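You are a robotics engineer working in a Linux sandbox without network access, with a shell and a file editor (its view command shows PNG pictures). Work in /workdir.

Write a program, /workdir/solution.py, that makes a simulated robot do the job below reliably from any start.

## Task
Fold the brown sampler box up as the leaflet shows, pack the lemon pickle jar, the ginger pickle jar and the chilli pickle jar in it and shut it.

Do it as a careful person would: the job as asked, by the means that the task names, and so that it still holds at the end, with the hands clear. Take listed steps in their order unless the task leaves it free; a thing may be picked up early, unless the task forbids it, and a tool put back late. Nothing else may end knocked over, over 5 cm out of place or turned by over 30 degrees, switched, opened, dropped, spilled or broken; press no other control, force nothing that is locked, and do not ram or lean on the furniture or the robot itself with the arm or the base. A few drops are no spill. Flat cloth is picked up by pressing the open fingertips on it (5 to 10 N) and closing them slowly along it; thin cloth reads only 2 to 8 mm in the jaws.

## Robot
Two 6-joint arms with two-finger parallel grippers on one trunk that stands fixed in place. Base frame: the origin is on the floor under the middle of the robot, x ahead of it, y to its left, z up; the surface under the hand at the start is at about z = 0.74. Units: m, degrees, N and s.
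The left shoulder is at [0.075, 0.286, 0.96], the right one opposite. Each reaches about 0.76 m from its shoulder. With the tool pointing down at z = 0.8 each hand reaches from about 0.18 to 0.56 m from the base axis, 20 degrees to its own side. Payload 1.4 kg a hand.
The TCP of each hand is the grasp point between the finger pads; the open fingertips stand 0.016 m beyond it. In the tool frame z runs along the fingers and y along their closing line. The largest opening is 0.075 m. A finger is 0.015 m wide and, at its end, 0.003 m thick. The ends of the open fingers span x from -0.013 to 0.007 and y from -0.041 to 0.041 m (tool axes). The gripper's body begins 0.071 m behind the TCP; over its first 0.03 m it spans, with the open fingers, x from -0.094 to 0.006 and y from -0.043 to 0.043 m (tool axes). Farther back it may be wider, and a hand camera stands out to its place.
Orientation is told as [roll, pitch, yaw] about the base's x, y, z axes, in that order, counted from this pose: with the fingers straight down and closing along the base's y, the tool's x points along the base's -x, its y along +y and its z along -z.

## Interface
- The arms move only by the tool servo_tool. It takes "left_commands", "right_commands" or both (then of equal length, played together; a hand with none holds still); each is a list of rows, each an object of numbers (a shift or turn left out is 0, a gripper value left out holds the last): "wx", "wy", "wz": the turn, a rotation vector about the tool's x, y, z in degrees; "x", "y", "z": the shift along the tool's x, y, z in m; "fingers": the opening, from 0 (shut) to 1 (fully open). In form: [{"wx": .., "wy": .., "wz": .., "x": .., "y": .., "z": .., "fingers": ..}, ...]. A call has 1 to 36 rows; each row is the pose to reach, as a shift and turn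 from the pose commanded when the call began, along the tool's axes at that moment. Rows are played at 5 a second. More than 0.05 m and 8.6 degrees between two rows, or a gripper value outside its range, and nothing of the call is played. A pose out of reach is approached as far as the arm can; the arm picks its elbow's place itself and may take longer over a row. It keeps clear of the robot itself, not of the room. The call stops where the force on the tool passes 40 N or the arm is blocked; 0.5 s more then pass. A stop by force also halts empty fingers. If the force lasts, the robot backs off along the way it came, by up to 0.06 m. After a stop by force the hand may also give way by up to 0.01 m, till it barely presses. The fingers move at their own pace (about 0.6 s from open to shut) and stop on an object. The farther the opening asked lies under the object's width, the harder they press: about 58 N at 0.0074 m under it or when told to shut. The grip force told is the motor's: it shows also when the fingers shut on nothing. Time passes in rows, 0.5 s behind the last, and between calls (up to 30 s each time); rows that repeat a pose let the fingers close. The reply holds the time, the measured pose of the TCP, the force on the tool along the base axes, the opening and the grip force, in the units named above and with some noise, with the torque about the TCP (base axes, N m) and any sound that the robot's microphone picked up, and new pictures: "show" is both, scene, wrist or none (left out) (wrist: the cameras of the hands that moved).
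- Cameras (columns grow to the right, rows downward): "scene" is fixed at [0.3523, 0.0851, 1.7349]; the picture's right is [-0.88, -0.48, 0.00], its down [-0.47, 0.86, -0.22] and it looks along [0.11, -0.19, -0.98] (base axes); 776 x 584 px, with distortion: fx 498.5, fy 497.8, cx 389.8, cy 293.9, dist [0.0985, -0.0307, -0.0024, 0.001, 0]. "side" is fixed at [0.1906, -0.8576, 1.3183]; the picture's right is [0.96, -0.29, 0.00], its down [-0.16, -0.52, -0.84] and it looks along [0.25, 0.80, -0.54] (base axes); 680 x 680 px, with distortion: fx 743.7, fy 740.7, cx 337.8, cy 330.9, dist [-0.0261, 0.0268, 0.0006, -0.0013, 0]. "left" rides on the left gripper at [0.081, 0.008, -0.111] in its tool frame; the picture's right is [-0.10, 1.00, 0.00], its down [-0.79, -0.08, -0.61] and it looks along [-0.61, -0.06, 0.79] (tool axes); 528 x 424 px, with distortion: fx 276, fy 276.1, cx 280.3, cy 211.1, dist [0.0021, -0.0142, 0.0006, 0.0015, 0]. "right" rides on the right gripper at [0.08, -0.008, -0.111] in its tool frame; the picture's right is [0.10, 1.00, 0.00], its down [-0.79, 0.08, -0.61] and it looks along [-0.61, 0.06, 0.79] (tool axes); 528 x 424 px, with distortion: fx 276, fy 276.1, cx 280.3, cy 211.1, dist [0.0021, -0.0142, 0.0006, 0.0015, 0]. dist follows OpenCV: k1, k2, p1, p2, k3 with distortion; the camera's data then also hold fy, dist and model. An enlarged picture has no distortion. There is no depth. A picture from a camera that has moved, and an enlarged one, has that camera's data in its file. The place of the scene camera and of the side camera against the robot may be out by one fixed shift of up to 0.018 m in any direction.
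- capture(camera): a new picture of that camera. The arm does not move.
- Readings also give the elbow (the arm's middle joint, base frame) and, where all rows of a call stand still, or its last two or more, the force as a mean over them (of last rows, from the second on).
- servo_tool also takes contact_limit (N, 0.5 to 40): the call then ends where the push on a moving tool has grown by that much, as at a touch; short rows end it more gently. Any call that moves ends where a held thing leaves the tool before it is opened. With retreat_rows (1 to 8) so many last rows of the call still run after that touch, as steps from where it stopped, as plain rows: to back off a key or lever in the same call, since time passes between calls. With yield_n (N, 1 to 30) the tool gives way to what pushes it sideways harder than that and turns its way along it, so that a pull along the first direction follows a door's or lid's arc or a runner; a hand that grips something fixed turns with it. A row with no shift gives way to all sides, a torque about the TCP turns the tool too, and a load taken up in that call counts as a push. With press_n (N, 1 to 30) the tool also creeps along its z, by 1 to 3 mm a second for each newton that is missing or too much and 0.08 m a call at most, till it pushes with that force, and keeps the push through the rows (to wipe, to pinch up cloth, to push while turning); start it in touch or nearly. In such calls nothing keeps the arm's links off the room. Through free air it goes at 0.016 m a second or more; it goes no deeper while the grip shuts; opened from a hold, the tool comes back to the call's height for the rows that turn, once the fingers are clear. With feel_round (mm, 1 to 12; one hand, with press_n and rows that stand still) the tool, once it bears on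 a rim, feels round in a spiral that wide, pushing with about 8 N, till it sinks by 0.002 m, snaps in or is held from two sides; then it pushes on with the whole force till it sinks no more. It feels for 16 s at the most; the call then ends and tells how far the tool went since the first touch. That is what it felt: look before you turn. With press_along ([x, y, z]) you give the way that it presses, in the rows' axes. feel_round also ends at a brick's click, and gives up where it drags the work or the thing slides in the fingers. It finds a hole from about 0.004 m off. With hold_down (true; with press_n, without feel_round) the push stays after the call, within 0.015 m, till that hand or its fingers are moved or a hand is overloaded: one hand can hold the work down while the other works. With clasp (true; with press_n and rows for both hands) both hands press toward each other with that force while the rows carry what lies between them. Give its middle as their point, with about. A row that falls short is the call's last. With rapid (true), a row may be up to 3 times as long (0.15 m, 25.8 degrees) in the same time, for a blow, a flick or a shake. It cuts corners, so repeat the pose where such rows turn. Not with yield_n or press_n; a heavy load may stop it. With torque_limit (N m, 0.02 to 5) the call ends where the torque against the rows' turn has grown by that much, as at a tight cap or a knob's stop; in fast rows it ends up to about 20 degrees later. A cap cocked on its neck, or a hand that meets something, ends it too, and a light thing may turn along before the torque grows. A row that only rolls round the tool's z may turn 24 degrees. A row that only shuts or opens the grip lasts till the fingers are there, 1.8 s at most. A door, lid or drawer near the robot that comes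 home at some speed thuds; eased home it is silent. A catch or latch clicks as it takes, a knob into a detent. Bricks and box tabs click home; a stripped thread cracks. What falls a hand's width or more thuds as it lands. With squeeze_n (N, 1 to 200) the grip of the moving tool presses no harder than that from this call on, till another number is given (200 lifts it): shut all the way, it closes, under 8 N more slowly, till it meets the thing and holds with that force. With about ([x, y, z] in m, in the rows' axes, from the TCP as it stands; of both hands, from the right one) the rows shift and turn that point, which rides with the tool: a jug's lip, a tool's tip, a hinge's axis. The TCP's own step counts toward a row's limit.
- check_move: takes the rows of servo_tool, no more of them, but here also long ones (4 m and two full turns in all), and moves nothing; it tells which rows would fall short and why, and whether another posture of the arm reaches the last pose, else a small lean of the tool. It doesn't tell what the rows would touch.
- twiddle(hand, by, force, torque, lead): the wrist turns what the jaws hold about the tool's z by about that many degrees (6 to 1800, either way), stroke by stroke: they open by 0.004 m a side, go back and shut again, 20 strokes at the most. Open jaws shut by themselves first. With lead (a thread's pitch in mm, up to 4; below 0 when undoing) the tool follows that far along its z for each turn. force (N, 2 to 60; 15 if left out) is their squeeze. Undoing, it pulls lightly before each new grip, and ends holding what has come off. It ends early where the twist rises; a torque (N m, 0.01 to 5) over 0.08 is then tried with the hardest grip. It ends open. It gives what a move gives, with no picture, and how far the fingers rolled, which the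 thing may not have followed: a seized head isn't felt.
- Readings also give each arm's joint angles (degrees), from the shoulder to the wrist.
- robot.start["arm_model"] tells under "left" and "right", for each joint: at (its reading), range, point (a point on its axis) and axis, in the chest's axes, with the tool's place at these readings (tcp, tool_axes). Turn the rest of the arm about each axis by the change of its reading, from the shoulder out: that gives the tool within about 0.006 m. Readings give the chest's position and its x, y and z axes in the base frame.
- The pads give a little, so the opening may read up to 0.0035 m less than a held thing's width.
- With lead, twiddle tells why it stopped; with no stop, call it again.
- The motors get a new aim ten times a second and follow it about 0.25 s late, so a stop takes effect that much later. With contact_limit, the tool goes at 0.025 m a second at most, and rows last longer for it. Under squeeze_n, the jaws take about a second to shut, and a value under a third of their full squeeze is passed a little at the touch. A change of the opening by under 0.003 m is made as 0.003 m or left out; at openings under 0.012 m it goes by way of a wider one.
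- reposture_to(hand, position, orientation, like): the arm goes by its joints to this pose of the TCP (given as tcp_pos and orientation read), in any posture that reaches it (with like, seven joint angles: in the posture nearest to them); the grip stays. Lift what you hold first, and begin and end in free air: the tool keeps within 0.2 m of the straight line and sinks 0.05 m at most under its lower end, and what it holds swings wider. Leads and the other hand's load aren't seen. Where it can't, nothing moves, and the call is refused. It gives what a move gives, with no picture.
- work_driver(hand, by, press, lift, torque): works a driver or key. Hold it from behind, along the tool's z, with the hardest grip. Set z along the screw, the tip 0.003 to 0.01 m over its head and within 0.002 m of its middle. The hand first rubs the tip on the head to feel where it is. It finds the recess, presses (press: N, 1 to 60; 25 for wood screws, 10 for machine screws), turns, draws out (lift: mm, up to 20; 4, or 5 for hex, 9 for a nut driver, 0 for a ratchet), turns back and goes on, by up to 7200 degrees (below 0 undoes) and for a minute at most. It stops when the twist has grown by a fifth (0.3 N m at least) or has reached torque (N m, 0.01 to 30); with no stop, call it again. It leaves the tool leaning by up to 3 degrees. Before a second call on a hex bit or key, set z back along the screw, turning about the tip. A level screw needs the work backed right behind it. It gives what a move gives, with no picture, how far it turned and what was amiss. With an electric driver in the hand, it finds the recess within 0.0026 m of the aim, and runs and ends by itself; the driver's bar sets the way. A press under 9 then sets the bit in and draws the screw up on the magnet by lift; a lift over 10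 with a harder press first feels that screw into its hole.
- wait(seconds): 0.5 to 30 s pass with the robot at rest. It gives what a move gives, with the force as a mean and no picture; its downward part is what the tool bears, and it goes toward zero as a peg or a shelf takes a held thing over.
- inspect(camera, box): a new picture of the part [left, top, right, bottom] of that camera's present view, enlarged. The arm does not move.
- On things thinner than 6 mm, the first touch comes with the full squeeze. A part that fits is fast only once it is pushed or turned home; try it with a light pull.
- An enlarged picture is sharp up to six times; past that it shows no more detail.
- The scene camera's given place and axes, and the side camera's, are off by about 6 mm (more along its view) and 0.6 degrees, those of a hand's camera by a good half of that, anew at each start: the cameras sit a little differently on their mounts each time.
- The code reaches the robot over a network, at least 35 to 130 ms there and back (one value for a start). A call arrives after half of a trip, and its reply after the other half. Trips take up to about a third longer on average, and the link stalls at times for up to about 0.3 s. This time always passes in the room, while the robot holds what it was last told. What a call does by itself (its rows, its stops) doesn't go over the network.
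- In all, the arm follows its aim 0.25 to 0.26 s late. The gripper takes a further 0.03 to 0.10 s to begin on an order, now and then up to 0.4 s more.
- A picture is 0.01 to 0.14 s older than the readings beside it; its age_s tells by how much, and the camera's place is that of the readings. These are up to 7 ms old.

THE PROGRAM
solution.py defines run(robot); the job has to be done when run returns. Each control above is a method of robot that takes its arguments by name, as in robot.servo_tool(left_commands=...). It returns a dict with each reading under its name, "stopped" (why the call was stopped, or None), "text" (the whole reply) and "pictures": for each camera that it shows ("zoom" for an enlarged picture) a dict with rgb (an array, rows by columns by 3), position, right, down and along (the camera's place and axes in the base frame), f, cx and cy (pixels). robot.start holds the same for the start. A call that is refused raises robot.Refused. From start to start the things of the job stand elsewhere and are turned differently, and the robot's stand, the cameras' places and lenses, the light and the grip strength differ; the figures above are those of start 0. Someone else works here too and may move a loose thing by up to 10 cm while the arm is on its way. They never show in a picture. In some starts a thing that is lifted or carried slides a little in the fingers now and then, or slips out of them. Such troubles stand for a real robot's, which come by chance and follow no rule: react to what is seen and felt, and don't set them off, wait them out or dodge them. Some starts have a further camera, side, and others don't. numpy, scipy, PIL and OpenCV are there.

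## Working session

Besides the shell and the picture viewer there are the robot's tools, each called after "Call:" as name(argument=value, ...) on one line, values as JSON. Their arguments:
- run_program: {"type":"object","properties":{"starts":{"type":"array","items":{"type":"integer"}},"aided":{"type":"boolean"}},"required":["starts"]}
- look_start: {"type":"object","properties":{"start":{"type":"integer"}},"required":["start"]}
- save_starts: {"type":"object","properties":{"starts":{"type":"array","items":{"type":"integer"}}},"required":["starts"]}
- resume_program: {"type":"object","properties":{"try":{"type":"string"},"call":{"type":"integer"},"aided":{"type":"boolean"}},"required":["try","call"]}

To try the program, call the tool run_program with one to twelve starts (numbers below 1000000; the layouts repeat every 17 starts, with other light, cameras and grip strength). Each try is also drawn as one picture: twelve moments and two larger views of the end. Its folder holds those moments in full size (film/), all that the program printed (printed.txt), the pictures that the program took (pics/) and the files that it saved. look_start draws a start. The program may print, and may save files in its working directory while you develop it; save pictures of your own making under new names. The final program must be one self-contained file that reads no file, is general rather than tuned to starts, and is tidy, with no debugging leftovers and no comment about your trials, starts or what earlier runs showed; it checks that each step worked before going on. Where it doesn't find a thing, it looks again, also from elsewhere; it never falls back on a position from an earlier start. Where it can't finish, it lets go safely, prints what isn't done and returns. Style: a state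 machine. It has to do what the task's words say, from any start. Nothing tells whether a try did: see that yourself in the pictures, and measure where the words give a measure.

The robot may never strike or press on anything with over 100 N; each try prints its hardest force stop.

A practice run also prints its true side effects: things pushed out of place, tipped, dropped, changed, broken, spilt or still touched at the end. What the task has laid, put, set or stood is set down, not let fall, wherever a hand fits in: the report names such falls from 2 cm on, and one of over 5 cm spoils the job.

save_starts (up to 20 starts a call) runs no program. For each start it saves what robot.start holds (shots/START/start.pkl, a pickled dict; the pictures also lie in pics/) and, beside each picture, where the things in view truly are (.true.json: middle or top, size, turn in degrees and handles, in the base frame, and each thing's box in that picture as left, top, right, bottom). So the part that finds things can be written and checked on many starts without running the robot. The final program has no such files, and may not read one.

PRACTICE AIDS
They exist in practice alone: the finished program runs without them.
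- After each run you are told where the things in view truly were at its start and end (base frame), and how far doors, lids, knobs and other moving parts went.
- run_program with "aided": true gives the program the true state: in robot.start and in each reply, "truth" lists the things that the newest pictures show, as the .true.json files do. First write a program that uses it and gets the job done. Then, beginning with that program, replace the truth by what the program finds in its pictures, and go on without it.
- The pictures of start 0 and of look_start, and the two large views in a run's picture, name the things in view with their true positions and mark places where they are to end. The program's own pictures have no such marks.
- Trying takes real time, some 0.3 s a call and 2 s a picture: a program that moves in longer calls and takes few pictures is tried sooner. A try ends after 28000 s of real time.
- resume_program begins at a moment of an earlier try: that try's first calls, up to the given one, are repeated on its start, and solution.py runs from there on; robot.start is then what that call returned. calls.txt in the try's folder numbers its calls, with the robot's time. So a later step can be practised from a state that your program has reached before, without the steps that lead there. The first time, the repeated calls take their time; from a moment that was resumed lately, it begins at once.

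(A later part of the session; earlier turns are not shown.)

```bash
cd /workdir && cat src/m3_rig.py
```

```text
# ---------------------------------------------------------------- where things are

class Trouble(Exception):
    """A step did not work."""


def require(condition, problem):
    if not condition:
        raise Trouble(problem)


def error_modes(chain, q):
    """How the fingertips' true pose departs from the read one, per standard deviation of each cause."""
    tip, R, points, axes = chain.forward(q)
    J = chain.jacobian(q)[2] * RAD
    shift, swing = np.vstack([np.eye(3), np.zeros((3, 3))]) / 1000, np.vstack([np.zeros((3, 3)), np.eye(3)]) * RAD
    load = np.cross(axes, tip - R[:, 2] * 0.12 - points)[:, 2] * 9.81
    base = swing - np.vstack([skew(tip - points[0]), np.zeros((3, 3))]) * RAD
    return np.hstack([shift * 6.3, base * 0.65, J[:, 3:] * 1.9, shift @ frame(axes[5], axes[4]), swing @ R * 0.3,
                      J * load * [0.06, 0.06, 0.06, 0.8, 0.8, 0.8], shift * 1.5, swing * 0.35])


class Tracker:
    """A Kalman filter over the box's pose and creases, the errors of the arms and the fixed camera, and the jars."""
    SOURCE = {'scene': slice(20, 26), 'left': slice(26, 53), 'right': slice(53, 80)}
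    JAR = {jar: 80 + 2 * i for i, jar in enumerate(LIDS)}

    def __init__(self):
        self.x = np.zeros(86)
        self.x[:3] = 0.4, -0.1, TABLE
        self.P = np.diag(np.r_[0.02, 0.02, 0.001, 0.002, 0.002, 0.06, np.full(14, 0.005), np.ones(66)] ** 2)
        self.posture = dict.fromkeys(HANDS, np.zeros(6))
        self.outline = Outline()

    @staticmethod
    def placed(x):
        return Frame(x[:3], turn([x[3], x[4], 0]) @ turn([0, 0, x[5]]))

    @property
    def box(self):
        return self.placed(self.x.copy())

    @property
    def heading(self):
        return self.x[5] / RAD

    def angle(self, name):
        return self.x[5 + NAMES.index(name)] / RAD

    def panel(self, name, **creases):
        """The frame in which a panel has its coordinates of the flat blank; creases may be given other angles."""
        angles = [creases.get(crease, self.angle(crease)) * RAD for crease in NAMES[1:]]
        R, t = (part[NAMES.index(name)] for part in unfold(angles))
        return Frame(self.box.point(t), self.box.axes @ R)

    def surface(self):
        return self.outline.surface(self.x[6:20])

    def reset(self, i, value, spread):
        self.P[i], self.P[:, i] = 0, 0
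        self.x[i], self.P[i, i] = value, spread ** 2

    def expect(self, name, angle, spread):
        self.reset(5 + NAMES.index(name), angle * RAD, spread * RAD)

    def put(self, x, y, heading, spread):
        for i, value, scale in ((0, x, 0.001), (1, y, 0.001), (5, heading * RAD, 0.25 * RAD)):
            self.reset(i, value, spread * scale)

    def loosen(self, spread, **creases):
        """Allows for the box having slid by about this many millimetres."""
        self.P[[0, 1, 5], [0, 1, 5]] += (spread * np.array([0.001, 0.001, 0.25 * RAD])) ** 2
        for name, angle in creases.items():
            self.P[5 + NAMES.index(name), 5 + NAMES.index(name)] += (angle * RAD) ** 2

    def kept(self, hand, q):
        """The share of the arm's local error at the last look that still holds in this posture."""
        return math.exp(-np.sum((q - self.posture[hand]) ** 2))

    def error(self, hand, chain, q):
        return error_modes(chain, q) @ (self.x[self.SOURCE[hand]] * np.r_[np.ones(21), np.full(6, self.kept(hand, q))])

    def arrive(self, hand, q):
        local, kept = np.arange(self.SOURCE[hand].stop - 6, self.SOURCE[hand].stop), 0.9 * self.kept(hand, q)
        self.x[local] *= kept
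        self.P[local] *= kept
        self.P[:, local] *= kept
        self.P[local, local] += 1 - kept ** 2
        self.posture[hand] = q

    def observe(self, view):
        """Updates the state from a view, if the box's edges are found in it; gives the fit or None."""
        bent = np.flatnonzero(np.abs(self.x[6:20]) > 0.1) + 6
        self.P[bent, bent] += (1.0 * RAD) ** 2
        M = np.zeros((26, len(self.x)))
        M[:20, :20], M[20:, self.SOURCE[view.camera]] = np.eye(20), view.modes

        def place(y):
            box, eye = self.placed(y), view.eye(y[20:])
            return y[6:20], eye.axes.T @ box.axes, eye.local(box.origin) / 1000

        y, S = M @ self.x, M @ self.P @ M.T
        fit = fit_outline(view.picture, y, S, box_outline(self.outline, place), card_edges)
        if fit is None or fit['weight'].sum() < 3:
            return None
        fit['weight'] *= np.where(fit['tags'][:, 1], 0.25, 1)
        if np.average(fit['support'], weights=fit['weight']) < 0.5:
            return None
        gain = np.linalg.solve(S + np.eye(26) * 1e-13, M @ self.P).T
        self.x = self.x + gain @ (fit['x'] - y)
        self.P = self.P + gain @ (fit['P'] - S) @ gain.T
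        self.P = (self.P + self.P.T) / 2
        return fit

    def jar(self, jar):
        return np.r_[self.x[self.JAR[jar]:][:2], TABLE]

    def put_jar(self, jar, place, spread):
        for k in (0, 1):
            self.reset(self.JAR[jar] + k, place[k], spread / 1000)

    def sight(self, view, jar):
        """Updates the state from where a view shows a jar's lid; tells whether it does."""
        found = spot_lid(view.picture, self.eye(view), jar)
        if found is None:
            return False
        seen, i = self.eye(view).local(found[0]), self.JAR[jar]

        def miss(x):
            X = view.eye(view.modes @ x[self.SOURCE[view.camera]]).local((x[i], x[i + 1], LID_HEIGHT))
            return X[:2] * seen[2] / X[2] - seen[:2]

        for moved in (np.linalg.norm(found[0][:2] - self.x[i:i + 2]) > 0.15, True):
            if moved:
                self.put_jar(jar, found[0], 100)
            error = miss(self.x)
            H = np.array([miss(self.x + d) - error for d in np.eye(len(self.x)) * 1e-5]).T / 1e-5
            S = H @ self.P @ H.T + np.eye(2) * (1.2 + 25 * max(0.88 - found[1], 0)) ** 2
            if error @ np.linalg.solve(S, error) < 14:
                break
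        gain = np.linalg.solve(S, H @ self.P).T
        self.x, self.P = self.x - gain @ error, self.P - gain @ S @ gain.T
        return True

    def eye(self, view):
        return view.eye(view.modes @ self.x[self.SOURCE[view.camera]])


class View(collections.namedtuple('View', 'camera picture carrier mount modes')):
    """A picture with the read pose of what carries its camera, the mount on that, and the modes of its error."""

    def eye(self, error):
        R = turn(error[3:]) @ self.carrier.axes
        return Frame(self.carrier.origin + error[:3] + R @ self.mount[0], R @ self.mount[1])


# ---------------------------------------------------------------- the robot

CHEST = np.array([[-0.1, -0.43, 0.80], [0.15, 0.43, 0.89]])


def hand_balls(opening):
    """Balls that cover a hand, in the tool's axes from between the fingertips: x, y, z and radius."""
    finger = [(x, y + opening / 2, z, r) for x, y, z, r in (
        (2, 2, -5, 5), (-9, 2, -5, 5), (1, 4, -16, 6), (-17, 3, -16, 6), (0, 6, -29, 8), (-28, 4, -29, 7),
        (-3, 9, -45, 11), (-40, 5, -44, 9), (-6, 12, -65, 15), (-56, 6, -61, 11), (-74, 6, -77, 12))]
    finger += [(-15, 26, -100, 24), (-72, 22, -100, 22)]
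    middle = [(-35, 0, -110, 28), (0, 0, -135, 36), (0, 0, -175, 45), (50, 0, -140, 12), (90, 0, -138, 20)]
    return np.array(finger + [(x, -y, z, r) for x, y, z, r in finger] + middle) / 1000


class Arm:
    """One arm: its kinematics, its camera's mount, its last readings and the pose last commanded."""
    STIFFNESS = np.array([250, 400, 350, 11, 12, 10.0])

    def __init__(self, name, start, tracker):
        self.name, self.tracker = name, tracker
        self.chain = Chain(start['arm_model'][name], np.array(start['chest position']))
        self.read(start)
        self.command, self.opening = self.reading, self.width
        picture, (tip, R) = Picture(start['pictures'][name]), self.reading
        self.nominal = R.T @ (picture.position - tip), R.T @ picture.axes
        self.mount = fit_mount(picture, *self.nominal)

    def read(self, reply):
        def value(key):
            return np.array(reply[f'{self.name}_{key}'])
        R = Rotation.from_euler('xyz', value('orientation'), degrees=True).as_matrix() @ DOWN
        self.reading = value('tcp_pos') + R[:, 2] * TIP, R
        self.q = value('joint angles')[Chain.JOINTS] * RAD
        self.width, self.grip, self.force = float(value('width')) * 1000, float(value('grip_force')), value('ft_force')

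    @property
    def pose(self):
        """Where the fingertips truly are."""
        return self.true_pose(self.q, *self.reading)

    def true_pose(self, q, tip, R):
        error = self.tracker.error(self.name, self.chain, q)
        return Aim(tip + error[:3], turn(error[3:]) @ R)

    def radial(self, point):
        return bearing(point - self.chain.points[0])

    def solve(self, aim, q=None):
        """Posture and margin to the limits for an aim, and the pose to command so that the soft joints give its force."""
        q = self.chain.inverse(aim.tip, aim.R, q)[0]
        error = self.tracker.error(self.name, self.chain, q)
        tip, R = aim.tip - error[:3], turn(-error[3:]) @ aim.R
        q, margin = self.chain.inverse(tip, R, q)
        if aim.force is not None:
            free_tip, free_R, J = self.chain.jacobian(q)
            lever = np.zeros(3) if aim.at is None else aim.at - aim.tip
            bent_tip, bent_R = self.chain.forward(q + J.T @ np.r_[aim.force, np.cross(lever, aim.force)] / self.STIFFNESS)[:2]
            tip, R = tip + bent_tip - free_tip, bent_R @ free_R.T @ R
        return q, margin, (tip, R)

    def balls(self, Q, opening):
        """Centres and radii of balls that cover the hand and the arm, for a stack of postures."""
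        tip, R, points, _ = self.chain.forward(Q)
        hand, k = hand_balls(opening), np.linspace(0, 1, 5)[:, None]
        links = [points[:, None, a] * (1 - k) + points[:, None, a + 1] * k for a in (2, 3)]
        centres = np.concatenate([tip[:, None] + hand[:, :3] @ R.transpose(0, 2, 1)] + links, 1)
        return centres, np.r_[hand[:, 3], np.full(5, 0.05), np.full(5, 0.045)]


class Rig:
    """Moves the arms through aims and takes pictures."""

    def __init__(self, robot, tracker):
        self.robot, self.tracker, self.heard = robot, tracker, ''
        self.arms = {name: Arm(name, robot.start, tracker) for name in HANDS}
        self.scene = {key: value for key, value in robot.start['pictures']['scene'].items() if key != 'rgb'}
        self.scene_size = robot.start['pictures']['scene']['rgb'].shape[1::-1]

    def rows(self, ways, pace):
        """Evenly spaced commands for each hand, with the hands' aims kept in step."""
        rows = {name: [] for name in ways}
        last = {name: (self.arms[name].command, self.arms[name].q) for name in ways}
        for i in range(max(map(len, ways.values()))):
            legs = {}
            for name, aims in ways.items():
                aim, (begin, q) = aims[min(i, len(aims) - 1)], last[name]
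                if aim.tip is not None:
                    q, margin, end = self.arms[name].solve(aim, q)
                    require(margin > -3, 'a pose is out of reach')
                    last[name] = end, q
                end = last[name][0]
                legs[name] = begin, end[0] - begin[0], rotvec(begin[1].T @ end[1]), aim.opening
            n = math.ceil(max(max(np.linalg.norm(d) / 0.04, np.linalg.norm(w) / (8.4 * RAD), 0.01) for _, d, w, _ in legs.values()) / pace)
            for name, ((tip, R), d, w, opening) in legs.items():
                rows[name] += [(tip + d * k / n, R @ turn(w * k / n), opening) for k in range(1, n + 1)]
        return rows

    def move(self, ways, pace=1.0, holding=False, **options):
        """Plays the aims of one hand or both. Unless a hand is holding a jar, card that leaves the jaws ends nothing."""
        rows = self.rows(ways, pace)
        while any(rows.values()):
            commands = {}
            for name, poses in rows.items():
                tip0, R0 = self.arms[name].command
                commands[name + '_commands'] = [
                    dict(zip(('x', 'y', 'z', 'wx', 'wy', 'wz'), np.r_[R0.T @ (tip - tip0 - (R - R0)[:, 2] * TIP), rotvec(R0.T @ R) / RAD].tolist()),
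                         **({} if opening is None else {'fingers': float(np.clip(opening / 75, 0, 1))}))
                    for tip, R, opening in poses[:36]]
            reply = self.take(self.robot.servo_tool(**commands, **options))
            row = re.search(r'stopped in row (\d+)', reply['text'])
            done, short = int(row.group(1)) if row else 36, reply['stopped'] or 'out of reach' in reply['text']
            for name, poses in rows.items():
                arm, played = self.arms[name], poses[:done]
                arm.command = arm.reading if short else played[-1][:2]
                arm.opening = next((row[2] for row in reversed(played) if row[2] is not None), arm.opening)
            if short:
                require('held thing left' in reply['text'] and not holding, reply['stopped'] or 'a pose is out of reach')
                rows = {name: self.bridge(self.arms[name].command, poses[min(done, len(poses) - 1):]) for name, poses in rows.items()}
            else:
                rows = {name: poses[36:] for name, poses in rows.items()}

    @staticmethod
    def bridge(begin, poses):
        """The remaining commands, led into from where a stop left the hand."""
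        (tip, R), (end_tip, end_R, opening) = begin, poses[0]
        return [(tip + (end_tip - tip) * k, R @ turn(rotvec(R.T @ end_R) * k), opening) for k in (1 / 3, 2 / 3)] + poses

    def take(self, reply):
        for arm in self.arms.values():
            arm.read(reply)
        self.heard += reply['text']
        return reply

    def wait(self, seconds):
        self.take(self.robot.wait(seconds=seconds))

    def view(self, camera, centre=None, half=0.3):
        """A new view, with the robot masked out; the fixed camera's may be enlarged round a point."""
        if centre is None or camera in HANDS:
            picture = Picture(self.robot.capture(camera=camera)['pictures'][camera])
        else:
            X = np.array([self.scene[key] for key in ('right', 'down', 'along')]) @ (centre - self.scene['position'])
            uv, reach = X[:2] / X[2] * self.scene['f'] + [self.scene['cx'], self.scene['cy']], half * self.scene['f'] / X[2]
            window = np.r_[np.maximum(uv - reach, 0), np.minimum(uv + reach, self.scene_size)].astype(int).tolist()
            picture = Picture(self.robot.inspect(camera=camera, box=window)['pictures']['zoom'])
        if camera in HANDS:
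            arm = self.arms[camera]
            if arm.width > 74 and arm.mount[2] < 0.9:
                arm.mount = max(arm.mount, fit_mount(picture, *arm.nominal), key=lambda mount: mount[2])
            self.tracker.arrive(camera, arm.q)
            R = picture.axes @ arm.nominal[1].T
            view = View(camera, picture, Frame(picture.position - R @ arm.nominal[0], R), arm.mount, error_modes(arm.chain, arm.q))
            for piece in hand_pieces(arm.width):
                picture.hide((piece - arm.mount[0]) @ arm.mount[1], 1)
        else:
            view = View(camera, picture, Frame(picture.position, picture.axes), (np.zeros(3), np.eye(3)),
                        np.diag([0.008] * 3 + [0.6 * RAD] * 3))
        eye = self.tracker.eye(view)
        picture.hide(eye.local(np.array(list(itertools.product(*CHEST.T)))) / 1000, 3)
        for name, arm in self.arms.items():
            if name != camera:
                centres, radii = arm.balls(arm.q[None], arm.width)
                picture.hide_balls(eye.local(centres[0]) / 1000, radii + 0.012)
        return view


class Planner:
    """Finds ways for an arm that keep clear of the room, the box, the jars and the other arm."""

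    def __init__(self, rig, hand, jars, opening, load=0):
        self.arm, self.opening, self.load, self.jars = rig.arms[hand], opening, load, np.reshape(list(jars), (-1, 3))
        other = rig.arms[HANDS[1 - HANDS.index(hand)]]
        centres, radii = other.balls(other.q[None], other.width)
        self.other = centres[0, radii > 0.0105], radii[radii > 0.0105] + 0.012
        self.card = cKDTree(rig.tracker.box.point(rig.tracker.surface()))

    def gaps(self, Q):
        """For each posture, the least gap to each kind of obstacle."""
        C, r = self.arm.balls(Q, self.opening)
        if self.load:
            tip, R = self.arm.chain.forward(Q)[:2]
            C, r = np.concatenate([C, (tip - R[:, :, 2] * 0.01)[:, None]], 1), np.r_[r, self.load]
        x, y, z = C.transpose(2, 0, 1)
        jar = np.hypot(np.maximum(np.linalg.norm(C[..., None, :2] - self.jars[:, :2], axis=-1) - 0.022, 0),
                       np.maximum(z - TABLE - 0.04, 0)[..., None]).min(2, initial=1)
        gaps = dict(table=z - TABLE, wall=(0.77 - x - y) * 0.71, jar=jar,
                    leaflet=np.maximum((0.71 + z - TABLE - x + y) * 0.58, (x + y - 0.6) * 0.71),
                    chest=np.linalg.norm(C - np.clip(C, *CHEST), axis=-1),
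                    card=np.minimum(self.card.query(C, distance_upper_bound=0.09)[0], 0.09) - HALF / 1000,
                    arm=(np.linalg.norm(C[:, :, None] - self.other[0], axis=-1) - self.other[1]).min(2))
        return {kind: (gap - r).min(1) for kind, gap in gaps.items()}

    def rate(self, aims, ignore=()):
        """The least gap in millimetres along these aims, or less than any gap where one is out of reach."""
        Q, q = [], None
        for aim in aims:
            q, margin, _ = self.arm.solve(aim, q)
            if margin < 1 or q[2] < 14 * RAD:
                return -1000
            Q.append(q)
        return min(gap.min() for kind, gap in self.gaps(np.array(Q)).items() if kind not in ignore) * 1000

    def route(self, goal):
        """Postures from the present one to the goal, and how badly they cut into the wanted gaps."""
        chain, rng = self.arm.chain, np.random.default_rng(0)
        ends = np.array([self.arm.q, goal])
        end_tips, end_gaps = chain.forward(ends)[0], self.gaps(ends)

        def dense(vias, degrees):
            knots = [ends[0], *vias, ends[1]]
            return np.vstack([np.linspace(a, b, int(np.abs(b - a).max() / (degrees * RAD)) + 2)[1:] for a, b in zip(knots, knots[1:])])

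        def cost(vias):
            Q = dense(vias, 2.5)
            travelled = np.linalg.norm(chain.forward(Q)[0][:, None] - end_tips, axis=2)
            short = sum(np.maximum(np.minimum(0.03, (end_gaps[kind] + 0.25 * travelled).min(1)) - 0.003 - gap, 0).sum()
                        for kind, gap in self.gaps(Q).items())
            return short * 3000 + len(Q), short

        low, high = np.maximum(chain.limits[:, 0] + 0.05, [-3, -3, 0.3, -3, 0.25, -3]), chain.limits[:, 1] - [0.05, 0.05, 0.1, 0.05, 0.25, 0.05]
        vias, best = [], cost([])
        for k in range(500 if best[1] > 0 else 0):
            fresh = k < 100 or not len(vias)
            around = np.linspace(*ends, 5)[1:4] if fresh else vias
            trial = around + rng.normal(size=(3, 6)) * (0.08 if fresh else rng.choice([0.03, 0.12]))
            trial = np.clip(trial + rng.normal(size=6) * (0.35 if fresh else 0.04), low, high)
            if (result := cost(trial)) < best:
                vias, best = trial, result
            if k > 160 and best[1] < 0.001:
                break
        return dense(vias, 6), best[1]
```

```bash
cd /workdir && cat src/m4_hands.py
```

```text
# ---------------------------------------------------------------- moves and looks that all steps share

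REST = {'left': Aim(np.array([0.27, 0.27, 0.95]), facing(0)), 'right': Aim(np.array([0.27, -0.42, 0.95]), facing(0))}
SHUT = Aim(opening=0)


def raised(aim, millimetres, opening=None):
    return Aim(aim.tip + UP * millimetres / 1000, aim.R, aim.opening if opening is None else opening)


def withdrawn(aim, millimetres, opening=None):
    return Aim(aim.tip - aim.R[:, 2] * millimetres / 1000, aim.R, aim.opening if opening is None else opening)


class Hands:
    """What the two hands can do with the box, and what they know of it."""

    def __init__(self, robot):
        self.tracker = Tracker()
        self.rig = Rig(robot, self.tracker)
        self.arms = self.rig.arms
        self.found, self.done, self.pinching = set(), set(), set()

    def go(self, hand, aims, **options):
        self.rig.move({hand: aims}, **options)

    def planner(self, hand, opening, without=None, load=0):
        return Planner(self.rig, hand, [self.tracker.jar(jar) for jar in LIDS if jar in self.found - {without}], opening, load)

    def travel(self, hand, goal):
        """Goes to an aim by a way that keeps clear of everything."""
        arm = self.arms[hand]
        q, margin, _ = arm.solve(goal)
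        require(margin > 0, 'a pose is out of reach')
        opening = arm.width if goal.opening is None else goal.opening
        postures, cut = self.planner(hand, max(opening, arm.width)).route(q)
        require(cut < 0.15, f'the {hand} hand finds no free way')
        aims = [arm.true_pose(q, *arm.chain.forward(q)[:2])._replace(opening=goal.opening) for q in postures[:-1]]
        self.go(hand, aims + [goal], squeeze_n=200)

    def rest(self, hand):
        if np.linalg.norm(self.arms[hand].pose.tip - REST[hand].tip) > 0.04:
            self.travel(hand, REST[hand])

    def look(self, camera):
        return self.tracker.observe(self.rig.view(camera, self.tracker.box.point((-60, 0, 30))))

    def search(self, headings):
        """Finds the box anew in the fixed camera's picture."""
        view, tracker = self.rig.view('scene'), self.tracker
        before, best = (tracker.x.copy(), tracker.P.copy()), None
        for place in spot_box(view.picture, tracker.eye(view), tracker.surface(), tracker.box.origin, headings):
            tracker.put(*place, 10)
            fit = tracker.observe(view)
            score = fit and (fit['support'] - 0.5) @ fit['weight']
            if fit and (best is None or score > best[0]):
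                best = score, tracker.x, tracker.P
            tracker.x, tracker.P = before[0].copy(), before[1].copy()
        require(best, 'the box is not to be seen')
        tracker.x, tracker.P = best[1:]

    def locate(self, *cameras):
        """Looks at the box with these cameras, and searches for it if they do not show it where it was."""
        if not any([self.look(camera) for camera in cameras]):
            self.search(self.tracker.heading + np.arange(-40, 41, 5))
            for camera in cameras:
                self.look(camera)

    def approach(self, hand, goal, *cameras):
        """Goes to goal() and looks, until that place holds still."""
        for _ in range(3):
            aim = goal()
            self.travel(hand, aim)
            self.locate(*cameras, hand)
            if np.linalg.norm(goal().tip - aim.tip) < 0.015:
                return
        raise Trouble('the box does not stay where it was seen')

    def pinch(self, hand, aim, thinnest, thickest, what):
        self.go(hand, [aim._replace(opening=0)] * 4, squeeze_n=200)
        require(thinnest < self.arms[hand].width < thickest, f'{what} is not in the jaws')

    def squeeze(self, hand, newtons):
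        """Shuts the jaws with a limited force, until they have come to rest."""
        arm = self.arms[hand]
        for _ in range(5):
            before = arm.width
            self.go(hand, [SHUT], squeeze_n=newtons)
            if arm.grip > 0.75 * newtons and abs(arm.width - before) < 2 or arm.width < 1:
                break

    def hold_down(self, hand, u, v, pitch):
        """Pins the blank to the table with the shut fingertips."""
        def aim():
            tip = self.tracker.box.point((u, v, 3))
            return Aim(tip, facing(self.arms[hand].radial(tip), pitch), 0)

        self.approach(hand, lambda: raised(aim(), 60))
        self.go(hand, [raised(aim(), z) for z in (25, 12, 6, 2)] + [aim()._replace(force=-UP * n) for n in (6, 12, 18)])

    def lift_off(self, hand):
        self.go(hand, [raised(self.arms[hand].pose, z) for z in (10, 70)])

    def side(self, s, u=0):
        return self.tracker.box.crease((u, s * 81.5, HALF), (0, s, 0), (-1, 0, 0))

    def front(self, v=0):
        return self.tracker.box.crease((86.5, v, HALF), (1, 0, 0), ALONG)

    def on_far_wall(self, angle, opening, radius=20, force=None):
        return self.side(-1, -35).astride(angle, opening, radius, 20, force)

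    def on_roll(self, v, z, opening, pitch):
        return self.front(v).jaws((-3.5, 0, z - HALF), 90, opening, pitch)

    def take_far_wall(self):
        if 'right' not in self.pinching:
            self.approach('right', lambda: self.on_far_wall(self.tracker.angle('far wall'), 40, 90))
            aim = self.on_far_wall(self.tracker.angle('far wall'), 40)
            self.go('right', [aim])
            self.pinch('right', aim, 1, 4.5, 'the far wall')
            self.pinching.add('right')

    def take_front_wall(self):
        if 'left' not in self.pinching:
            self.approach('left', lambda: self.on_roll(10, 85, 40, 35))
            self.go('left', [self.on_roll(10, 12, 40, 35)])
            self.pinch('left', self.on_roll(10, 12, 0, 35), 7.5, 12, 'the front wall')
            self.pinching.add('left')

    def let_go(self, hand):
        """Opens the jaws off the wall that they pinch and draws them back."""
        if hand in self.pinching:
            pose = self.arms[hand].pose._replace(opening=28)
            self.go(hand, [pose] * 3 + [withdrawn(pose, 25), raised(withdrawn(pose, 25), 50)], squeeze_n=200)
            self.pinching.discard(hand)
            self.tracker.loosen(2)

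    def grip_on_box(self, hand):
        """A function that gives the hand's aim for a frame of the box that it holds."""
        box, grip = self.tracker.box, self.arms[hand].pose
        return lambda to: Aim(to.point(box.local(grip.tip)), to.axes @ box.axes.T @ grip.R)

    def way_to(self, place):
        return np.linspace((*self.tracker.box.origin[:2], self.tracker.heading), place, 7)

    def carry(self, hand, place):
        """Slides the box, which the hand has pinched, to another place."""
        aim_for, places = self.grip_on_box(hand), self.way_to(place)
        if np.abs((places[-1] - places[0]) / (0.005, 0.005, 2)).max() > 1:
            aims = [raised(aim_for(lying(*at)), 2) for at in places]
            self.go(hand, aims + [raised(aims[-1], -2)], pace=0.5)
            self.tracker.put(*place, 4)
            self.locate('scene', hand)

    # ---- jars

    def see_jars(self, camera):
        view = self.rig.view(camera)
        self.tracker.observe(view)
        seen = {jar for jar in LIDS if self.tracker.sight(view, jar)}
        self.found |= seen
        return seen

    def look_out(self, hand, place):
        """Brings the hand's camera to where it has this place in view, and tells the jars that it sees."""
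        arm = self.arms[hand]
        azimuth, distance = arm.radial(place), np.linalg.norm((place - arm.chain.points[0])[:2])
        tip = place + UP * 0.11 - rot(UP, azimuth)[:, 0] * max(distance - 0.57, 0.01)
        self.travel(hand, Aim(tip, facing(azimuth, np.clip((distance - 0.38) * 160, 10, 30)), 75))
        return self.see_jars(hand)

    def find_jars(self, wanted):
        missing = set(wanted) - self.see_jars('scene')
        for hand, x, y in (('left', 0.55, 0.1), ('right', 0.58, -0.08), ('left', 0.42, -0.05), ('right', 0.4, -0.3)):
            if missing:
                missing -= self.look_out(hand, np.array([x, y, TABLE]))
                self.rest(hand)
        require(not missing, 'not to be seen: the jar of ' + ' and '.join(sorted(missing)))

    def jar_aim(self, hand, place, pitch, swing, opening=68):
        """The fingertips astride a jar; the flatter the hand, the higher, so that its camera clears the table."""
        c, s = cs(pitch)
        azimuth = self.arms[hand].radial(place) + swing
        height, beyond = np.clip(23 + 90 * s - 138 * c, 11, 34), np.interp(pitch, (20, 45, 55, 62), (2, 6, 0, -5))
        return Aim(place + rot(UP, azimuth) @ (beyond, 0, height) / 1000, facing(azimuth, pitch), opening)

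    def grasps(self, jar):
        """Ways to take a jar, the best first: merit, hand, pitch and swing."""
        place, options = self.tracker.jar(jar), []
        for hand in HANDS:
            planner = self.planner(hand, 68, jar)
            for pitch, swing in itertools.product((22, 30, 38, 45, 50, 55, 59, 62), (0, 25, -25)):
                aim = self.jar_aim(hand, place, pitch, swing)
                room = planner.rate([self.above(aim), aim], ignore=('table', 'arm'))
                if room > -5:
                    options.append((min(room, 12) - 0.3 * pitch - 0.1 * abs(swing) + 3 * (hand == 'left'), hand, pitch, swing))
        return sorted(options, reverse=True)

    @staticmethod
    def above(aim):
        return raised(withdrawn(aim, 30), 55 - 30 * -aim.R[2, 2])

    def pick(self, jar):
        """Grips a jar; gives the hand, its pitch and its swing."""
        for _ in range(3):
            options, place = self.grasps(jar), self.tracker.jar(jar)
            require(options, f'the {jar} jar is out of reach')
            _, hand, pitch, swing = options[0]
            self.rest(HANDS[1 - HANDS.index(hand)])
            require(jar in self.look_out(hand, place), f'the {jar} jar is not where it was seen')
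            if np.linalg.norm(self.tracker.jar(jar) - place) > 0.015:
                continue
            self.travel(hand, self.above(self.jar_aim(hand, place, pitch, swing, 75)))
            self.see_jars(hand)
            if np.linalg.norm(self.tracker.jar(jar) - place) > 0.02:
                continue
            aim = self.jar_aim(hand, self.tracker.jar(jar), pitch, swing)
            self.go(hand, [self.above(aim), withdrawn(aim, 15), aim], pace=0.5)
            self.pinch(hand, aim, 38, 47, f'the {jar} jar')
            return hand, pitch, swing
        raise Trouble(f'the {jar} jar does not stay where it was seen')

    def set_down(self, jar, hand, pitch, swings, place):
        """Carries a gripped jar upright, no higher than it must, and stands it at the place."""
        def between(k, height):
            return raised(self.jar_aim(hand, begin + (place - begin) * k, pitch, swings[0] + (swings[1] - swings[0]) * k, 0), height)

        begin, planner = self.tracker.jar(jar), self.planner(hand, 46, jar, 0.024)
        shares = np.linspace(0, 1, 12)
        height = next((h for h in (18, 52) if planner.rate([between(k, h) for k in shares], ignore=('table', 'wall')) > 6), 66)
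        self.go(hand, [between(k, height) for k in shares[[0, 3, 5, 8, 11]]] + [between(1, z) for z in (12, 5, 1, -1, -1)], pace=0.6, holding=True)
        require(self.arms[hand].width > 38, f'the {jar} jar slipped out of the jaws')
        self.tracker.put_jar(jar, place, 4)
        aim = between(1, 0)._replace(opening=54)
        self.go(hand, [aim] * 3 + [raised(aim, 25), raised(withdrawn(aim, 15), 70)])

    def shift_jar(self, jar, keep_clear):
        """Stands a jar at the nearest free place within easy reach that keeps clear of these points."""
        hand, pitch, swing = self.pick(jar)
        begin, others = self.tracker.jar(jar), [self.tracker.jar(other) for other in LIDS if other != jar]
        spots = [np.array([(a + b) / 2, (a - b) / 2, TABLE]) for a in np.arange(0.53, 0.701, 0.017) for b in np.arange(0.33, 0.671, 0.017)]
        spots = [spot for spot in spots if keep_clear.query(spot[:2])[0] > 0.038
                 and min(np.linalg.norm((spot - arm.chain.points[0])[:2]) for arm in self.arms.values()) < 0.645]
        spots.sort(key=lambda spot: np.linalg.norm(spot - begin) + 8 * max(0.075 - np.linalg.norm(spot - others, axis=1).min(), 0))
        planner = self.planner(hand, 56, jar)
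        for spot, to in itertools.product(spots, (0, 25, -25)):
            aim = self.jar_aim(hand, spot, pitch, to)
            if np.linalg.norm(spot - others, axis=1).min() > 0.052 and planner.rate([raised(aim, 66), aim], ignore=('table', 'wall')) > 3:
                self.set_down(jar, hand, pitch, (swing, to), spot)
                return self.see_jars(hand)
        raise Trouble(f'there is no free place for the {jar} jar')
```

```bash
cd /workdir && cat src/m5_job.py
```

```text
# ---------------------------------------------------------------- the job

# Where the box is worked on (x, y, heading), so that both arms reach the part in hand.
EAR_PLACE = (0.39, -0.042, 55)
ROLL_PLACE = (0.335, -0.125, 53)
TIP_PLACE = (0.41, -0.03, 48)
WING_PLACE = (0.415, -0.03, 60)
SHUT_PLACE = (0.396, -0.028, 75)
POCKETS = ((33, -10), (-32, -40), (-32, 20))


class Job(Hands):
    """The state machine: each state does one step, checks it and names the next state."""

    def survey(self):
        for hand in HANDS:
            self.rest(hand)
        self.search(np.arange(-180, 180, 5))
        self.see_jars('scene')
        for hand, views in (('right', ((40, 0, 35), (20, 20, -35))), ('left', ((60, 20, 35), (90, 30, -35)))):
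            for u, v, lean in views:
                tip = self.tracker.box.point((u, v, 130))
                tip[:2] = np.clip(tip[:2], (0.34, -0.07), (0.42, 0.05))
                R = facing(self.arms[hand].radial(tip), 15) @ rot([1, 0, 0], lean * 0.6) @ rot(UP, lean)
                self.travel(hand, Aim(tip, R, 75))
                self.see_jars(hand)
            self.rest(hand)
        return self.clear_table

    def swept(self, *places):
        """The points of the table that the box, as it is now, passes over on its way to these places."""
        surface = self.tracker.surface()
        return cKDTree(np.vstack([lying(*at).point(surface)[:, :2] for place in places for at in self.way_to(place)]))

    def clear_table(self):
        """Moves those jars aside that stand where the blank is going to be worked on."""
        for _ in range(5):
            self.find_jars(LIDS)
            swept = self.swept(EAR_PLACE, ROLL_PLACE)
            in_the_way = [jar for jar in LIDS if swept.query(self.tracker.jar(jar)[:2])[0] < 0.031]
            if not in_the_way:
                return self.side_walls
            for jar in sorted(in_the_way, key=lambda jar: -self.tracker.jar(jar)[:2].sum()):
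                self.shift_jar(jar, swept)
            for hand in HANDS:
                self.rest(hand)
        raise Trouble('the jars stay in the way')

    # ---- side walls

    def claw_room(self, s, u):
        crease = self.side(s, u)
        aims = [crease.finger(np.array([-14, 0, z]), 87, 74) for z in (60, 0)] + [crease.finger(np.zeros(3), 145, 45)]
        return min(25, self.planner('right', 74).rate(aims, ignore=('table', 'card')))

    def side_walls(self):
        while todo := [s for s in (-1, 1) if SIDES[s] + ' wall' not in self.done]:
            room, s, u = max(((self.claw_room(s, u), s, u) for u in (0, -25, 25, -50) for s in todo), key=lambda option: option[0])
            require(room > -30, 'no side wall is within reach')
            self.approach('right', lambda: self.side(s, u).finger(np.array([-14, 0, 60]), 86.5, 73.5), 'scene')
            self.claw(self.side(s, u))
            crease = self.side(s, u)
            self.go('right', [crease.astride(88, 14, 3), crease.astride(88, 14, 15)], squeeze_n=200)
            self.pinch('right', crease.astride(88, 0, 15), 1, 4.5, 'the side wall')
            self.tracker.expect(SIDES[s] + ' wall', 88, 3)
            self.tracker.loosen(6)
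            self.locate('right')
            if len(todo) == 2:
                self.carry('right', EAR_PLACE)
            crease = self.side(s, self.tracker.box.local(self.arms['right'].pose.tip)[0])
            self.go('right', [crease.astride(angle, 0, 15) for angle in steps(88, 128) + [128] * 5 + steps(128, 82)])
            require(self.arms['right'].width > 1, 'the side wall slipped out of the jaws')
            self.go('right', [crease.astride(82, 30, 17), crease.astride(82, 30, 25), crease.astride(82, 30, 95)])
            self.tracker.expect(SIDES[s] + ' wall', 76, 5)
            self.tracker.loosen(4)
            self.locate('right', 'scene')
            require(self.tracker.angle(SIDES[s] + ' wall') > 62, 'the side wall does not stay up')
            self.done.add(SIDES[s] + ' wall')
        return self.ears

    def claw(self, crease):
        """Raises a flat wall: one finger stands in the crease, the other hooks the edge, and the hand leans inward."""
        arm, lean = self.arms['right'], 86.5

        def stand(tip, lean, gap, newtons=0, opening=None):
            return crease.finger(np.asarray(tip, float), lean, gap, opening, force=-UP * newtons)

        self.go('right', [stand((-14, 0, z), lean, 73.5) for z in (25, 12, 6, 2)] + [stand((-14, 0, 0), lean, 73.5, n) for n in (10, 20, 20)]
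                + [stand((-12, 0, 0), lean, 61.5, 22), stand((-5, 0, 0), lean, 53.5, 28)])
        self.squeeze('right', 24)
        for _ in range(4):
            width = arm.width
            if width < 8:
                break
            tip = crease.local(arm.pose.tip) - (width / 2, 0, 0)
            self.go('right', [stand(tip, angle, width, 28, 0) for angle in [lean + 2] + steps(lean + 2, 145, 6) + [145] * 3])
            require(arm.width > width - 10, 'the finger slipped off the side wall')
            lean, inward = 89, tip - (7, 0, 0)
            self.go('right', [stand(tip, 145, 57.5, 14)] * 2 + [stand(tip + UP * 5, 145, 59.5)]
                    + [stand(inward + UP * 7, angle, 65.5) for angle in steps(145, lean)]
                    + [stand(inward, lean, 63.5, 14), stand(inward, lean, width + 5, 28)])
            self.squeeze('right', 24)
        require(1 < arm.width < 8, 'the side wall did not rise')

    # ---- ears

    def back_ears(self):
        self.rest('right')
        self.hold_down('left', 165, 20, 25)
        for s in (1, -1):
            self.fold_ear('right', s, 'back')
        self.lift_off('left')
        return self.front_ears

    def front_ears(self):
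        if 'near front ear' not in self.done:
            self.rest('left')
            self.take_far_wall()
            self.go('right', [self.arms['right'].pose._replace(force=-UP * 12)])
            self.fold_ear('left', 1, 'front')
            self.rest('left')
            self.go('right', [self.arms['right'].pose])
            self.carry('right', ROLL_PLACE)
            self.let_go('right')
        self.hold_down('left', 170, 55, 25)
        self.fold_ear('right', -1, 'front')
        self.lift_off('left')
        return self.roll_front

    def fold_ear(self, hand, s, end):
        ear = f'{SIDES[s]} {end} ear'
        if ear not in self.done:
            self.approach(hand, lambda: self.ear_aims(s, end)[0])
            self.go(hand, self.ear_aims(s, end))
            self.tracker.expect(ear, 90 if end == 'back' else 80, 8)
            self.tracker.loosen(2, **{SIDES[s] + ' wall': 3})
            self.locate(hand, 'scene')
            require(self.tracker.angle(ear) > (84 if end == 'back' else 62), f'the {ear} does not stay in')
            self.done.add(ear)

    def ear_aims(self, s, end):
        """One finger stays outside the side wall while the other sweeps the ear round and squeezes it against the wall."""
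        back, wall = end == 'back', self.tracker.angle(SIDES[s] + ' wall')
        crease, beyond = self.side(s, -83.2 if back else 83.2), ALONG * (1 if back else -1)

        def finger(along, inside, pitch, height=24, gap=None, force=None):
            tip = way(wall) * height + way(wall + 90) * inside + beyond * along
            return crease.finger(tip, 86, max(0, inside + 12) if gap is None else gap, pitch=pitch, force=force)

        def sweep(angle, height=24):
            c, n = cs(angle)
            pitch = 28 * ramp(angle, 30, 100) if back else 14 - 10 * ramp(angle, 30, 110)
            push = (way(wall + 90) * c - beyond * n) * 2.5 * ramp(angle, 0, 60)
            return finger(40 * c + (14 if back else 8) * ramp(angle, 0, 70), 40 * n - 12 * max(c, -0.2), pitch, height, force=push)

        aims = [sweep(-15, 75), sweep(-15, 45)] + [sweep(angle) for angle in [-15] + steps(-15, 150, 10)]
        if back:
            return aims + [finger(-30, 20, 28), finger(-41, 12, 28)] + [finger(-41, 4.5, 28, gap=6)._replace(opening=0)] * 5 \
                + [finger(-41, 14, 28)] * 2 + [finger(-41, 14, 25, 55), finger(-35, 14, 15, 80)]
        return aims + [aims[-1]] * 4 + [finger(-27, 30, 4), finger(-27, 30, 8, 50), finger(-27, 30, 14, 75)]

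    # ---- front wall

    def roll_front(self):
        def behind(front, roll, lean, gap=0):
            """The inner finger behind the inner wall, with the front wall at one angle and the roll at another."""
            tip = way(front) * 49.1 + way(front + roll / 2) * 6.9 + way(front + roll) * 33 + way(front + roll - 90) * 3
            return self.front(25).finger(tip, lean, gap, pitch=16)

        def low(u, z):
            return self.front(25).jaws((u - 86.5, 0, z - HALF), 47, 0, 18)

        self.take_far_wall()
        self.carry('right', ROLL_PLACE)
        self.approach('left', lambda: low(205, 70))
        grip = self.arms['right'].pose
        self.go('right', [raised(grip, 28)], pace=0.25)
        self.go('left', [low(212, 40), low(210, 10), low(175, 8)])
        self.go('right', [raised(grip, 14), grip, self.on_far_wall(88, 0), self.on_far_wall(88, 0, force=-UP * 15)], pace=0.3)
        self.go('left', [behind(a, a / 4, 47 + a * 0.13) for a in steps(5, 90, 7)]
                + [behind(90, roll, 60, min(65, (roll - 22) * 1.2)) for roll in steps(22, 90)]
                + [behind(90, 90 + 45 * k, 60 + 25 * k, 65 - 28 * k) for k in np.linspace(0, 1, 8)]
                + [behind(90, 135 + 40 * k, 85 + 5 * k, 37 - 24 * k) for k in np.linspace(0, 1, 8)])
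        self.pinch('left', Aim(), 7.5, 12, 'the rolled front wall')
        self.pinching.add('left')
        for name, angle in (('front', 90), ('top', 72), ('inner', 108), ('near wall', 89), ('far wall', 89), ('near front ear', 90), ('far front ear', 90)):
            self.tracker.expect(name, angle, 2)
        self.go('right', [self.on_far_wall(88, 0)])
        self.let_go('right')
        return self.lock_front

    def lock_front(self):
        """The left hand keeps the roll together while the right fingertips press its tabs into the slots."""
        def on_top(z, newtons=0):
            return self.tracker.box.aim((81.5, -48, z), (0, 0.1, -1), (-1, 0, 0), 0, -UP * newtons)

        self.locate('left')
        self.go('left', [self.on_roll(25, 20, 12, 16)] * 2 + [self.on_roll(42, 22, 12, 35)])
        self.squeeze('left', 10)
        self.tracker.loosen(2)
        self.approach('right', lambda: on_top(85))
        self.rig.heard = ''
        self.go('right', [on_top(z) for z in (66, 60, 56)] + [on_top(53, n) for n in (4, 8, 12)])
        for newtons in (18, 24, 29, 34):
            self.go('right', [on_top(52, newtons - 3), on_top(52, newtons), on_top(52, newtons)])
            if 'click' in self.rig.heard:
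                break
        self.go('right', [on_top(55), on_top(100)])
        require('click' in self.rig.heard, 'the tabs did not click into their slots')
        self.tracker.expect('top', 80, 0.5)
        self.tracker.expect('inner', 100, 0.5)
        self.rest('right')
        self.let_go('left')
        return self.back_wall

    # ---- back wall, wings and flap

    def back_wall(self):
        """Creases the lid and then the back wall by tipping the tray over them while they lie on the table."""
        self.take_front_wall()
        self.carry('left', TIP_PLACE)
        box, aim_for = self.tracker.box, self.grip_on_box('left')

        def tipped(angle, hinge, newtons=0):
            c, s = cs(angle)
            axes, edge = box.axes @ rot(ALONG, -angle), box.point((hinge + (83 - hinge) * (1 - c) + 30 * s, 0, 0))
            return aim_for(Frame(edge - axes[:, 0] * hinge / 1000, axes))._replace(force=-UP * newtons, at=edge - box.axes[:, 0] * (135.4 + hinge) / 1000)

        self.go('left', [tipped(a, -135.4, 2 * ramp(a, 0, 30)) for a in steps(0, 94, 5) + [94] * 4 + steps(94, 0, 6)])
        self.go('left', [tipped(a, -86.5, 6 * ramp(a, 0, 25)) for a in steps(0, 88, 5) + [88] * 4]
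                + [tipped(a, -86.5, 2 * ramp(a, 40, 88)) for a in steps(88, 0, 6)])
        require(self.arms['left'].width > 7, 'the box slipped out of the jaws')
        self.tracker.expect('back', 42, 6)
        self.tracker.expect('lid', 45, 8)
        self.tracker.loosen(4)
        self.locate('scene', 'left')
        require(self.tracker.angle('back') > 25, 'the back wall does not stay up')
        return self.wings

    def lid(self, slope=None):
        """The frame of the lid as it stands, or as it would stand if it were pushed to this slope."""
        back, lid = self.tracker.angle('back'), self.tracker.angle('lid')
        change = 0 if slope is None else slope - back - lid
        return self.tracker.panel('lid', back=back + 0.25 * change, lid=lid + 0.75 * change)

    def slope(self):
        return self.tracker.angle('back') + self.tracker.angle('lid')

    def wings(self):
        self.take_front_wall()
        self.carry('left', WING_PLACE)
        for s in SIDES:
            wing = SIDES[s] + ' wing'
            if self.tracker.angle(wing) < 50:
                self.bend_wing(s)
            for _ in range(3):
                if wing not in self.done:
                    self.squeeze_wing(s)
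            require(wing in self.done, f'the {wing} does not stay in')
        return self.flap

    def bend_wing(self, s):
        wing = SIDES[s] + ' wing'

        def on_wing(angle, opening, slope=70, out=0):
            tip = self.lid(slope).crease((-257, s * 77, 0), (0, s, 0), (-1, 0, 0)).point(way(angle) * 20)
            crease = self.lid(70).crease((-257, s * 77, 0), (0, s, 0), (-1, 0, 0))
            return withdrawn(crease.aim(np.zeros(3), -ALONG, -way(angle), opening)._replace(tip=tip), out)

        self.approach('right', lambda: on_wing(self.tracker.angle(wing), 60, self.slope(), 70))
        angle, slope = self.tracker.angle(wing), self.slope()
        self.go('right', [on_wing(angle, 60, slope)] + [on_wing(angle, 60 - 45 * k, slope + (70 - slope) * k) for k in (0.3, 0.6, 1)])
        self.pinch('right', on_wing(angle, 0), 1, 4.5, f'the {wing}')
        self.go('right', [on_wing(a, 0) for a in steps(angle, 138) + [138] * 2 + steps(138, 75)] + [on_wing(75, 16)] * 2 + [on_wing(75, 25, out=70)])
        self.tracker.expect(wing, 72, 8)
        self.tracker.loosen(2, back=5, lid=7)
        self.locate('scene', 'right')
        require(self.tracker.angle(wing) > 50, f'the {wing} does not stay bent')

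    def squeeze_wing(self, s):
        """One finger stays behind the lid while the other sweeps the wing over and squeezes it flat against the lid."""
        wing = SIDES[s] + ' wing'

        def astride(v, inner, outer, newtons=0, out=0):
            aim = self.lid(min(self.slope(), 78)).aim((0, 0, 0), (1, 0, 0), (0, -s, 0), inner - outer, (0, -s * newtons, 0))
            return aim._replace(tip=self.lid().point((-253 - out, s * v, (inner + outer) / 2)))

        self.approach('right', lambda: astride(112, 33, -20, out=80))
        self.go('right', [astride(112, 33, -20)])
        self.go('right', [astride(*step) for step in ((90, 33, -20, 1), (78, 33, -16, 3), (66, 30, -12, 3.5), (56, 26, -8, 3.5),
                                                     (50, 19, -5, 3), (45, 13, -3, 2), (40, 11, -3, 2))], pace=0.25)
        self.go('right', [astride(40, 4.5, -1.5)._replace(opening=0)] * 8)
        flat = 2 < self.arms['right'].width < 9
        self.go('right', [astride(56, 15, -10), astride(80, 30, -15), astride(104, 30, -15), astride(104, 30, -15, out=90)])
        self.tracker.expect(wing, 91 if flat else 80, 4)
        self.tracker.loosen(2, back=3, lid=5)
        self.locate('scene', 'right')
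        if flat and self.tracker.angle(wing) > 86:
            self.done.add(wing)

    def flap(self):
        def on_flap(slope, lean, opening, out=0):
            return withdrawn(self.lid(slope).crease((-298.4, 25, 0), (-1, 0, 0), ALONG).astride(lean - slope, opening, 18, 25), out)

        def standing(opening, out=0):
            return on_flap(self.slope(), self.slope() + self.tracker.angle('flap') - 8, opening, out)

        self.take_front_wall()
        self.rest('right')
        self.carry('left', SHUT_PLACE)
        if self.tracker.angle('flap') < 55:
            self.approach('right', lambda: standing(70, 55))
            self.go('right', [standing(70), standing(40), standing(12)])
            lean = 68 + self.tracker.angle('flap')
            self.pinch('right', on_flap(68, lean, 0), 1, 4.5, 'the flap')
            self.go('right', [on_flap(*at, 0) for at in np.vstack([np.linspace((68, lean), (22, 160), 12), np.linspace((22, 160), (45, 120), 6)])]
                    + [on_flap(45, 120, 20)] * 2 + [on_flap(45, 120, 30, 60)])
            self.tracker.expect('flap', 70, 7)
            self.tracker.loosen(2, back=5, lid=9)
            self.rest('right')
            self.locate('scene', 'left')
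            require(self.tracker.angle('flap') > 55, 'the flap does not stay bent')
        self.let_go('left')
        return self.pack

    # ---- jars and lid

    def packed(self, jar):
        return np.abs(self.tracker.box.local(self.tracker.jar(jar))[:2]).max() < 68

    def pack(self):
        for hand in HANDS:
            self.rest(hand)
        self.find_jars([jar for jar in LIDS if jar not in self.done])
        for _ in range(6):
            left = [jar for jar in LIDS if not self.packed(jar)]
            if not left:
                return self.shut
            ways = [(options[0], jar) for jar in left if (options := self.grasps(jar))]
            require(ways, 'no jar is within reach')
            (_, _, pitch, _), jar = max(ways)
            if pitch > 45:
                self.shift_jar(jar, self.swept(SHUT_PLACE))
            else:
                self.pack_jar(jar)
        raise Trouble('the jars do not stay in the box')

    def pack_jar(self, jar):
        box = self.tracker.box
        taken = [box.local(self.tracker.jar(other))[:2] for other in LIDS if self.packed(other)]
        pocket = max(POCKETS, key=lambda pocket: min([50] + [np.linalg.norm(other - pocket) for other in taken]))
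        hand, pitch, swing = self.pick(jar)
        place = self.tracker.box.point((*pocket, 3))
        self.set_down(jar, hand, pitch, (swing, self.tracker.heading - 90 - self.arms[hand].radial(place)), place)
        self.tracker.loosen(1)
        require(jar in self.see_jars(hand) | self.see_jars('scene') and self.packed(jar), f'the {jar} jar is not in the box')
        self.done.add(jar)

    def shut(self):
        """The right hand raises the back wall and brings the lid down; the left tucks the flap in and presses the lid home."""
        def at_back(u, z, lean=16, newtons=0):
            crease = self.tracker.box.crease((-86.5, 0, HALF), (-1, 0, 0), ALONG)
            return crease.finger(np.array([-86.5 - u, 0, z - HALF]), lean, -75, pitch=8, force=unit([-1, 0, -0.3]) * newtons)

        def at_front(u, z, lean=50, force=None):
            return self.front().jaws((u - 86.5, 0, z - HALF), lean, 0, 22, force)

        def at_flap(gape, angle, out=0, newtons=0):
            u, _, z = (-86.5, 0, 50.4) + way(gape) * 163 + way(gape - angle) * 25 + way(gape - angle + 90) * (HALF + out)
            return at_front(u, z, 40, -unit([1, 0, 0.15]) * newtons)

        self.approach('left', lambda: at_front(125, 80))
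        self.go('left', [at_front(115, 44), at_front(87, 44)], pace=0.5)
        self.tracker.loosen(1)
        self.approach('right', lambda: at_back(-210, 25, 26))
        self.go('right', [at_back(-180, 11, 19)] + [at_back(u, z) for u, z in ((-160, 11), (-140, 11), (-122, 11), (-119, 19), (-116, 27))])
        push = ((-112, 31, 2), (-108, 33, 3), (-104, 34, 4), (-100, 34, 5), (-96, 34, 6), (-92, 34, 7), (-88, 34, 7), (-88, 34, 7))
        self.rig.move({'left': [at_front(87, 44, force=np.array([-n, 0, 0])) for _, _, n in push],
                       'right': [at_back(u, z, 16, n) for u, z, n in push]})
        self.go('right', [at_back(-88, 34, lean, 6) for lean in steps(16, 56, 5)])
        self.go('left', [at_front(u, 44) for u in (92, 100, 125)] + [at_front(135, 60)])
        self.tracker.expect('back', 89, 2)
        self.tracker.expect('lid', 70, 7)
        self.tracker.loosen(6, flap=4)
        self.locate('left', 'scene')
        gape, flap = 180 - self.slope(), self.tracker.angle('flap')
        require(gape < 32 and min(self.tracker.angle(SIDES[s] + ' wing') for s in SIDES) > 75, 'the wings did not go in')
        self.go('left', [at_front(120, 100, 48), at_flap(gape, flap, 15), at_flap(gape, flap, 2)]
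                + [at_flap(gape, angle, 0, min(4, (angle - flap) / 9)) for angle in steps(flap, 108)]
                + [at_flap(angle, 108 - (gape - angle) / 4, 0, 4) for angle in steps(gape, 12, 4)])
        self.go('right', [at_back(-88, 34, lean, 3) for lean in steps(56, 68, 4)])
        self.go('left', [at_front(100, 66, 40), at_front(105, 110, 60), at_front(62, 110, 70)]
                + [at_front(62, z, 70) for z in (90, 80, 70, 62, 56, 53)] + [at_front(62, 53, 70, -UP * 8)] * 2)
        self.rig.move({'left': [at_front(62, 80, 70), at_front(130, 130, 70)], 'right': [at_back(-100, 45, 66), at_back(-140, 80, 60)]})
        return self.inspect

    def inspect(self):
        for hand in HANDS:
            self.rest(hand)
        for name, angle in (('back', 88), ('lid', 90), ('flap', 88)):
            self.tracker.expect(name, angle, 4)
        self.tracker.loosen(4)
        self.locate('scene')
        require(self.slope() > 172, 'the lid does not stay shut')
        return None
```

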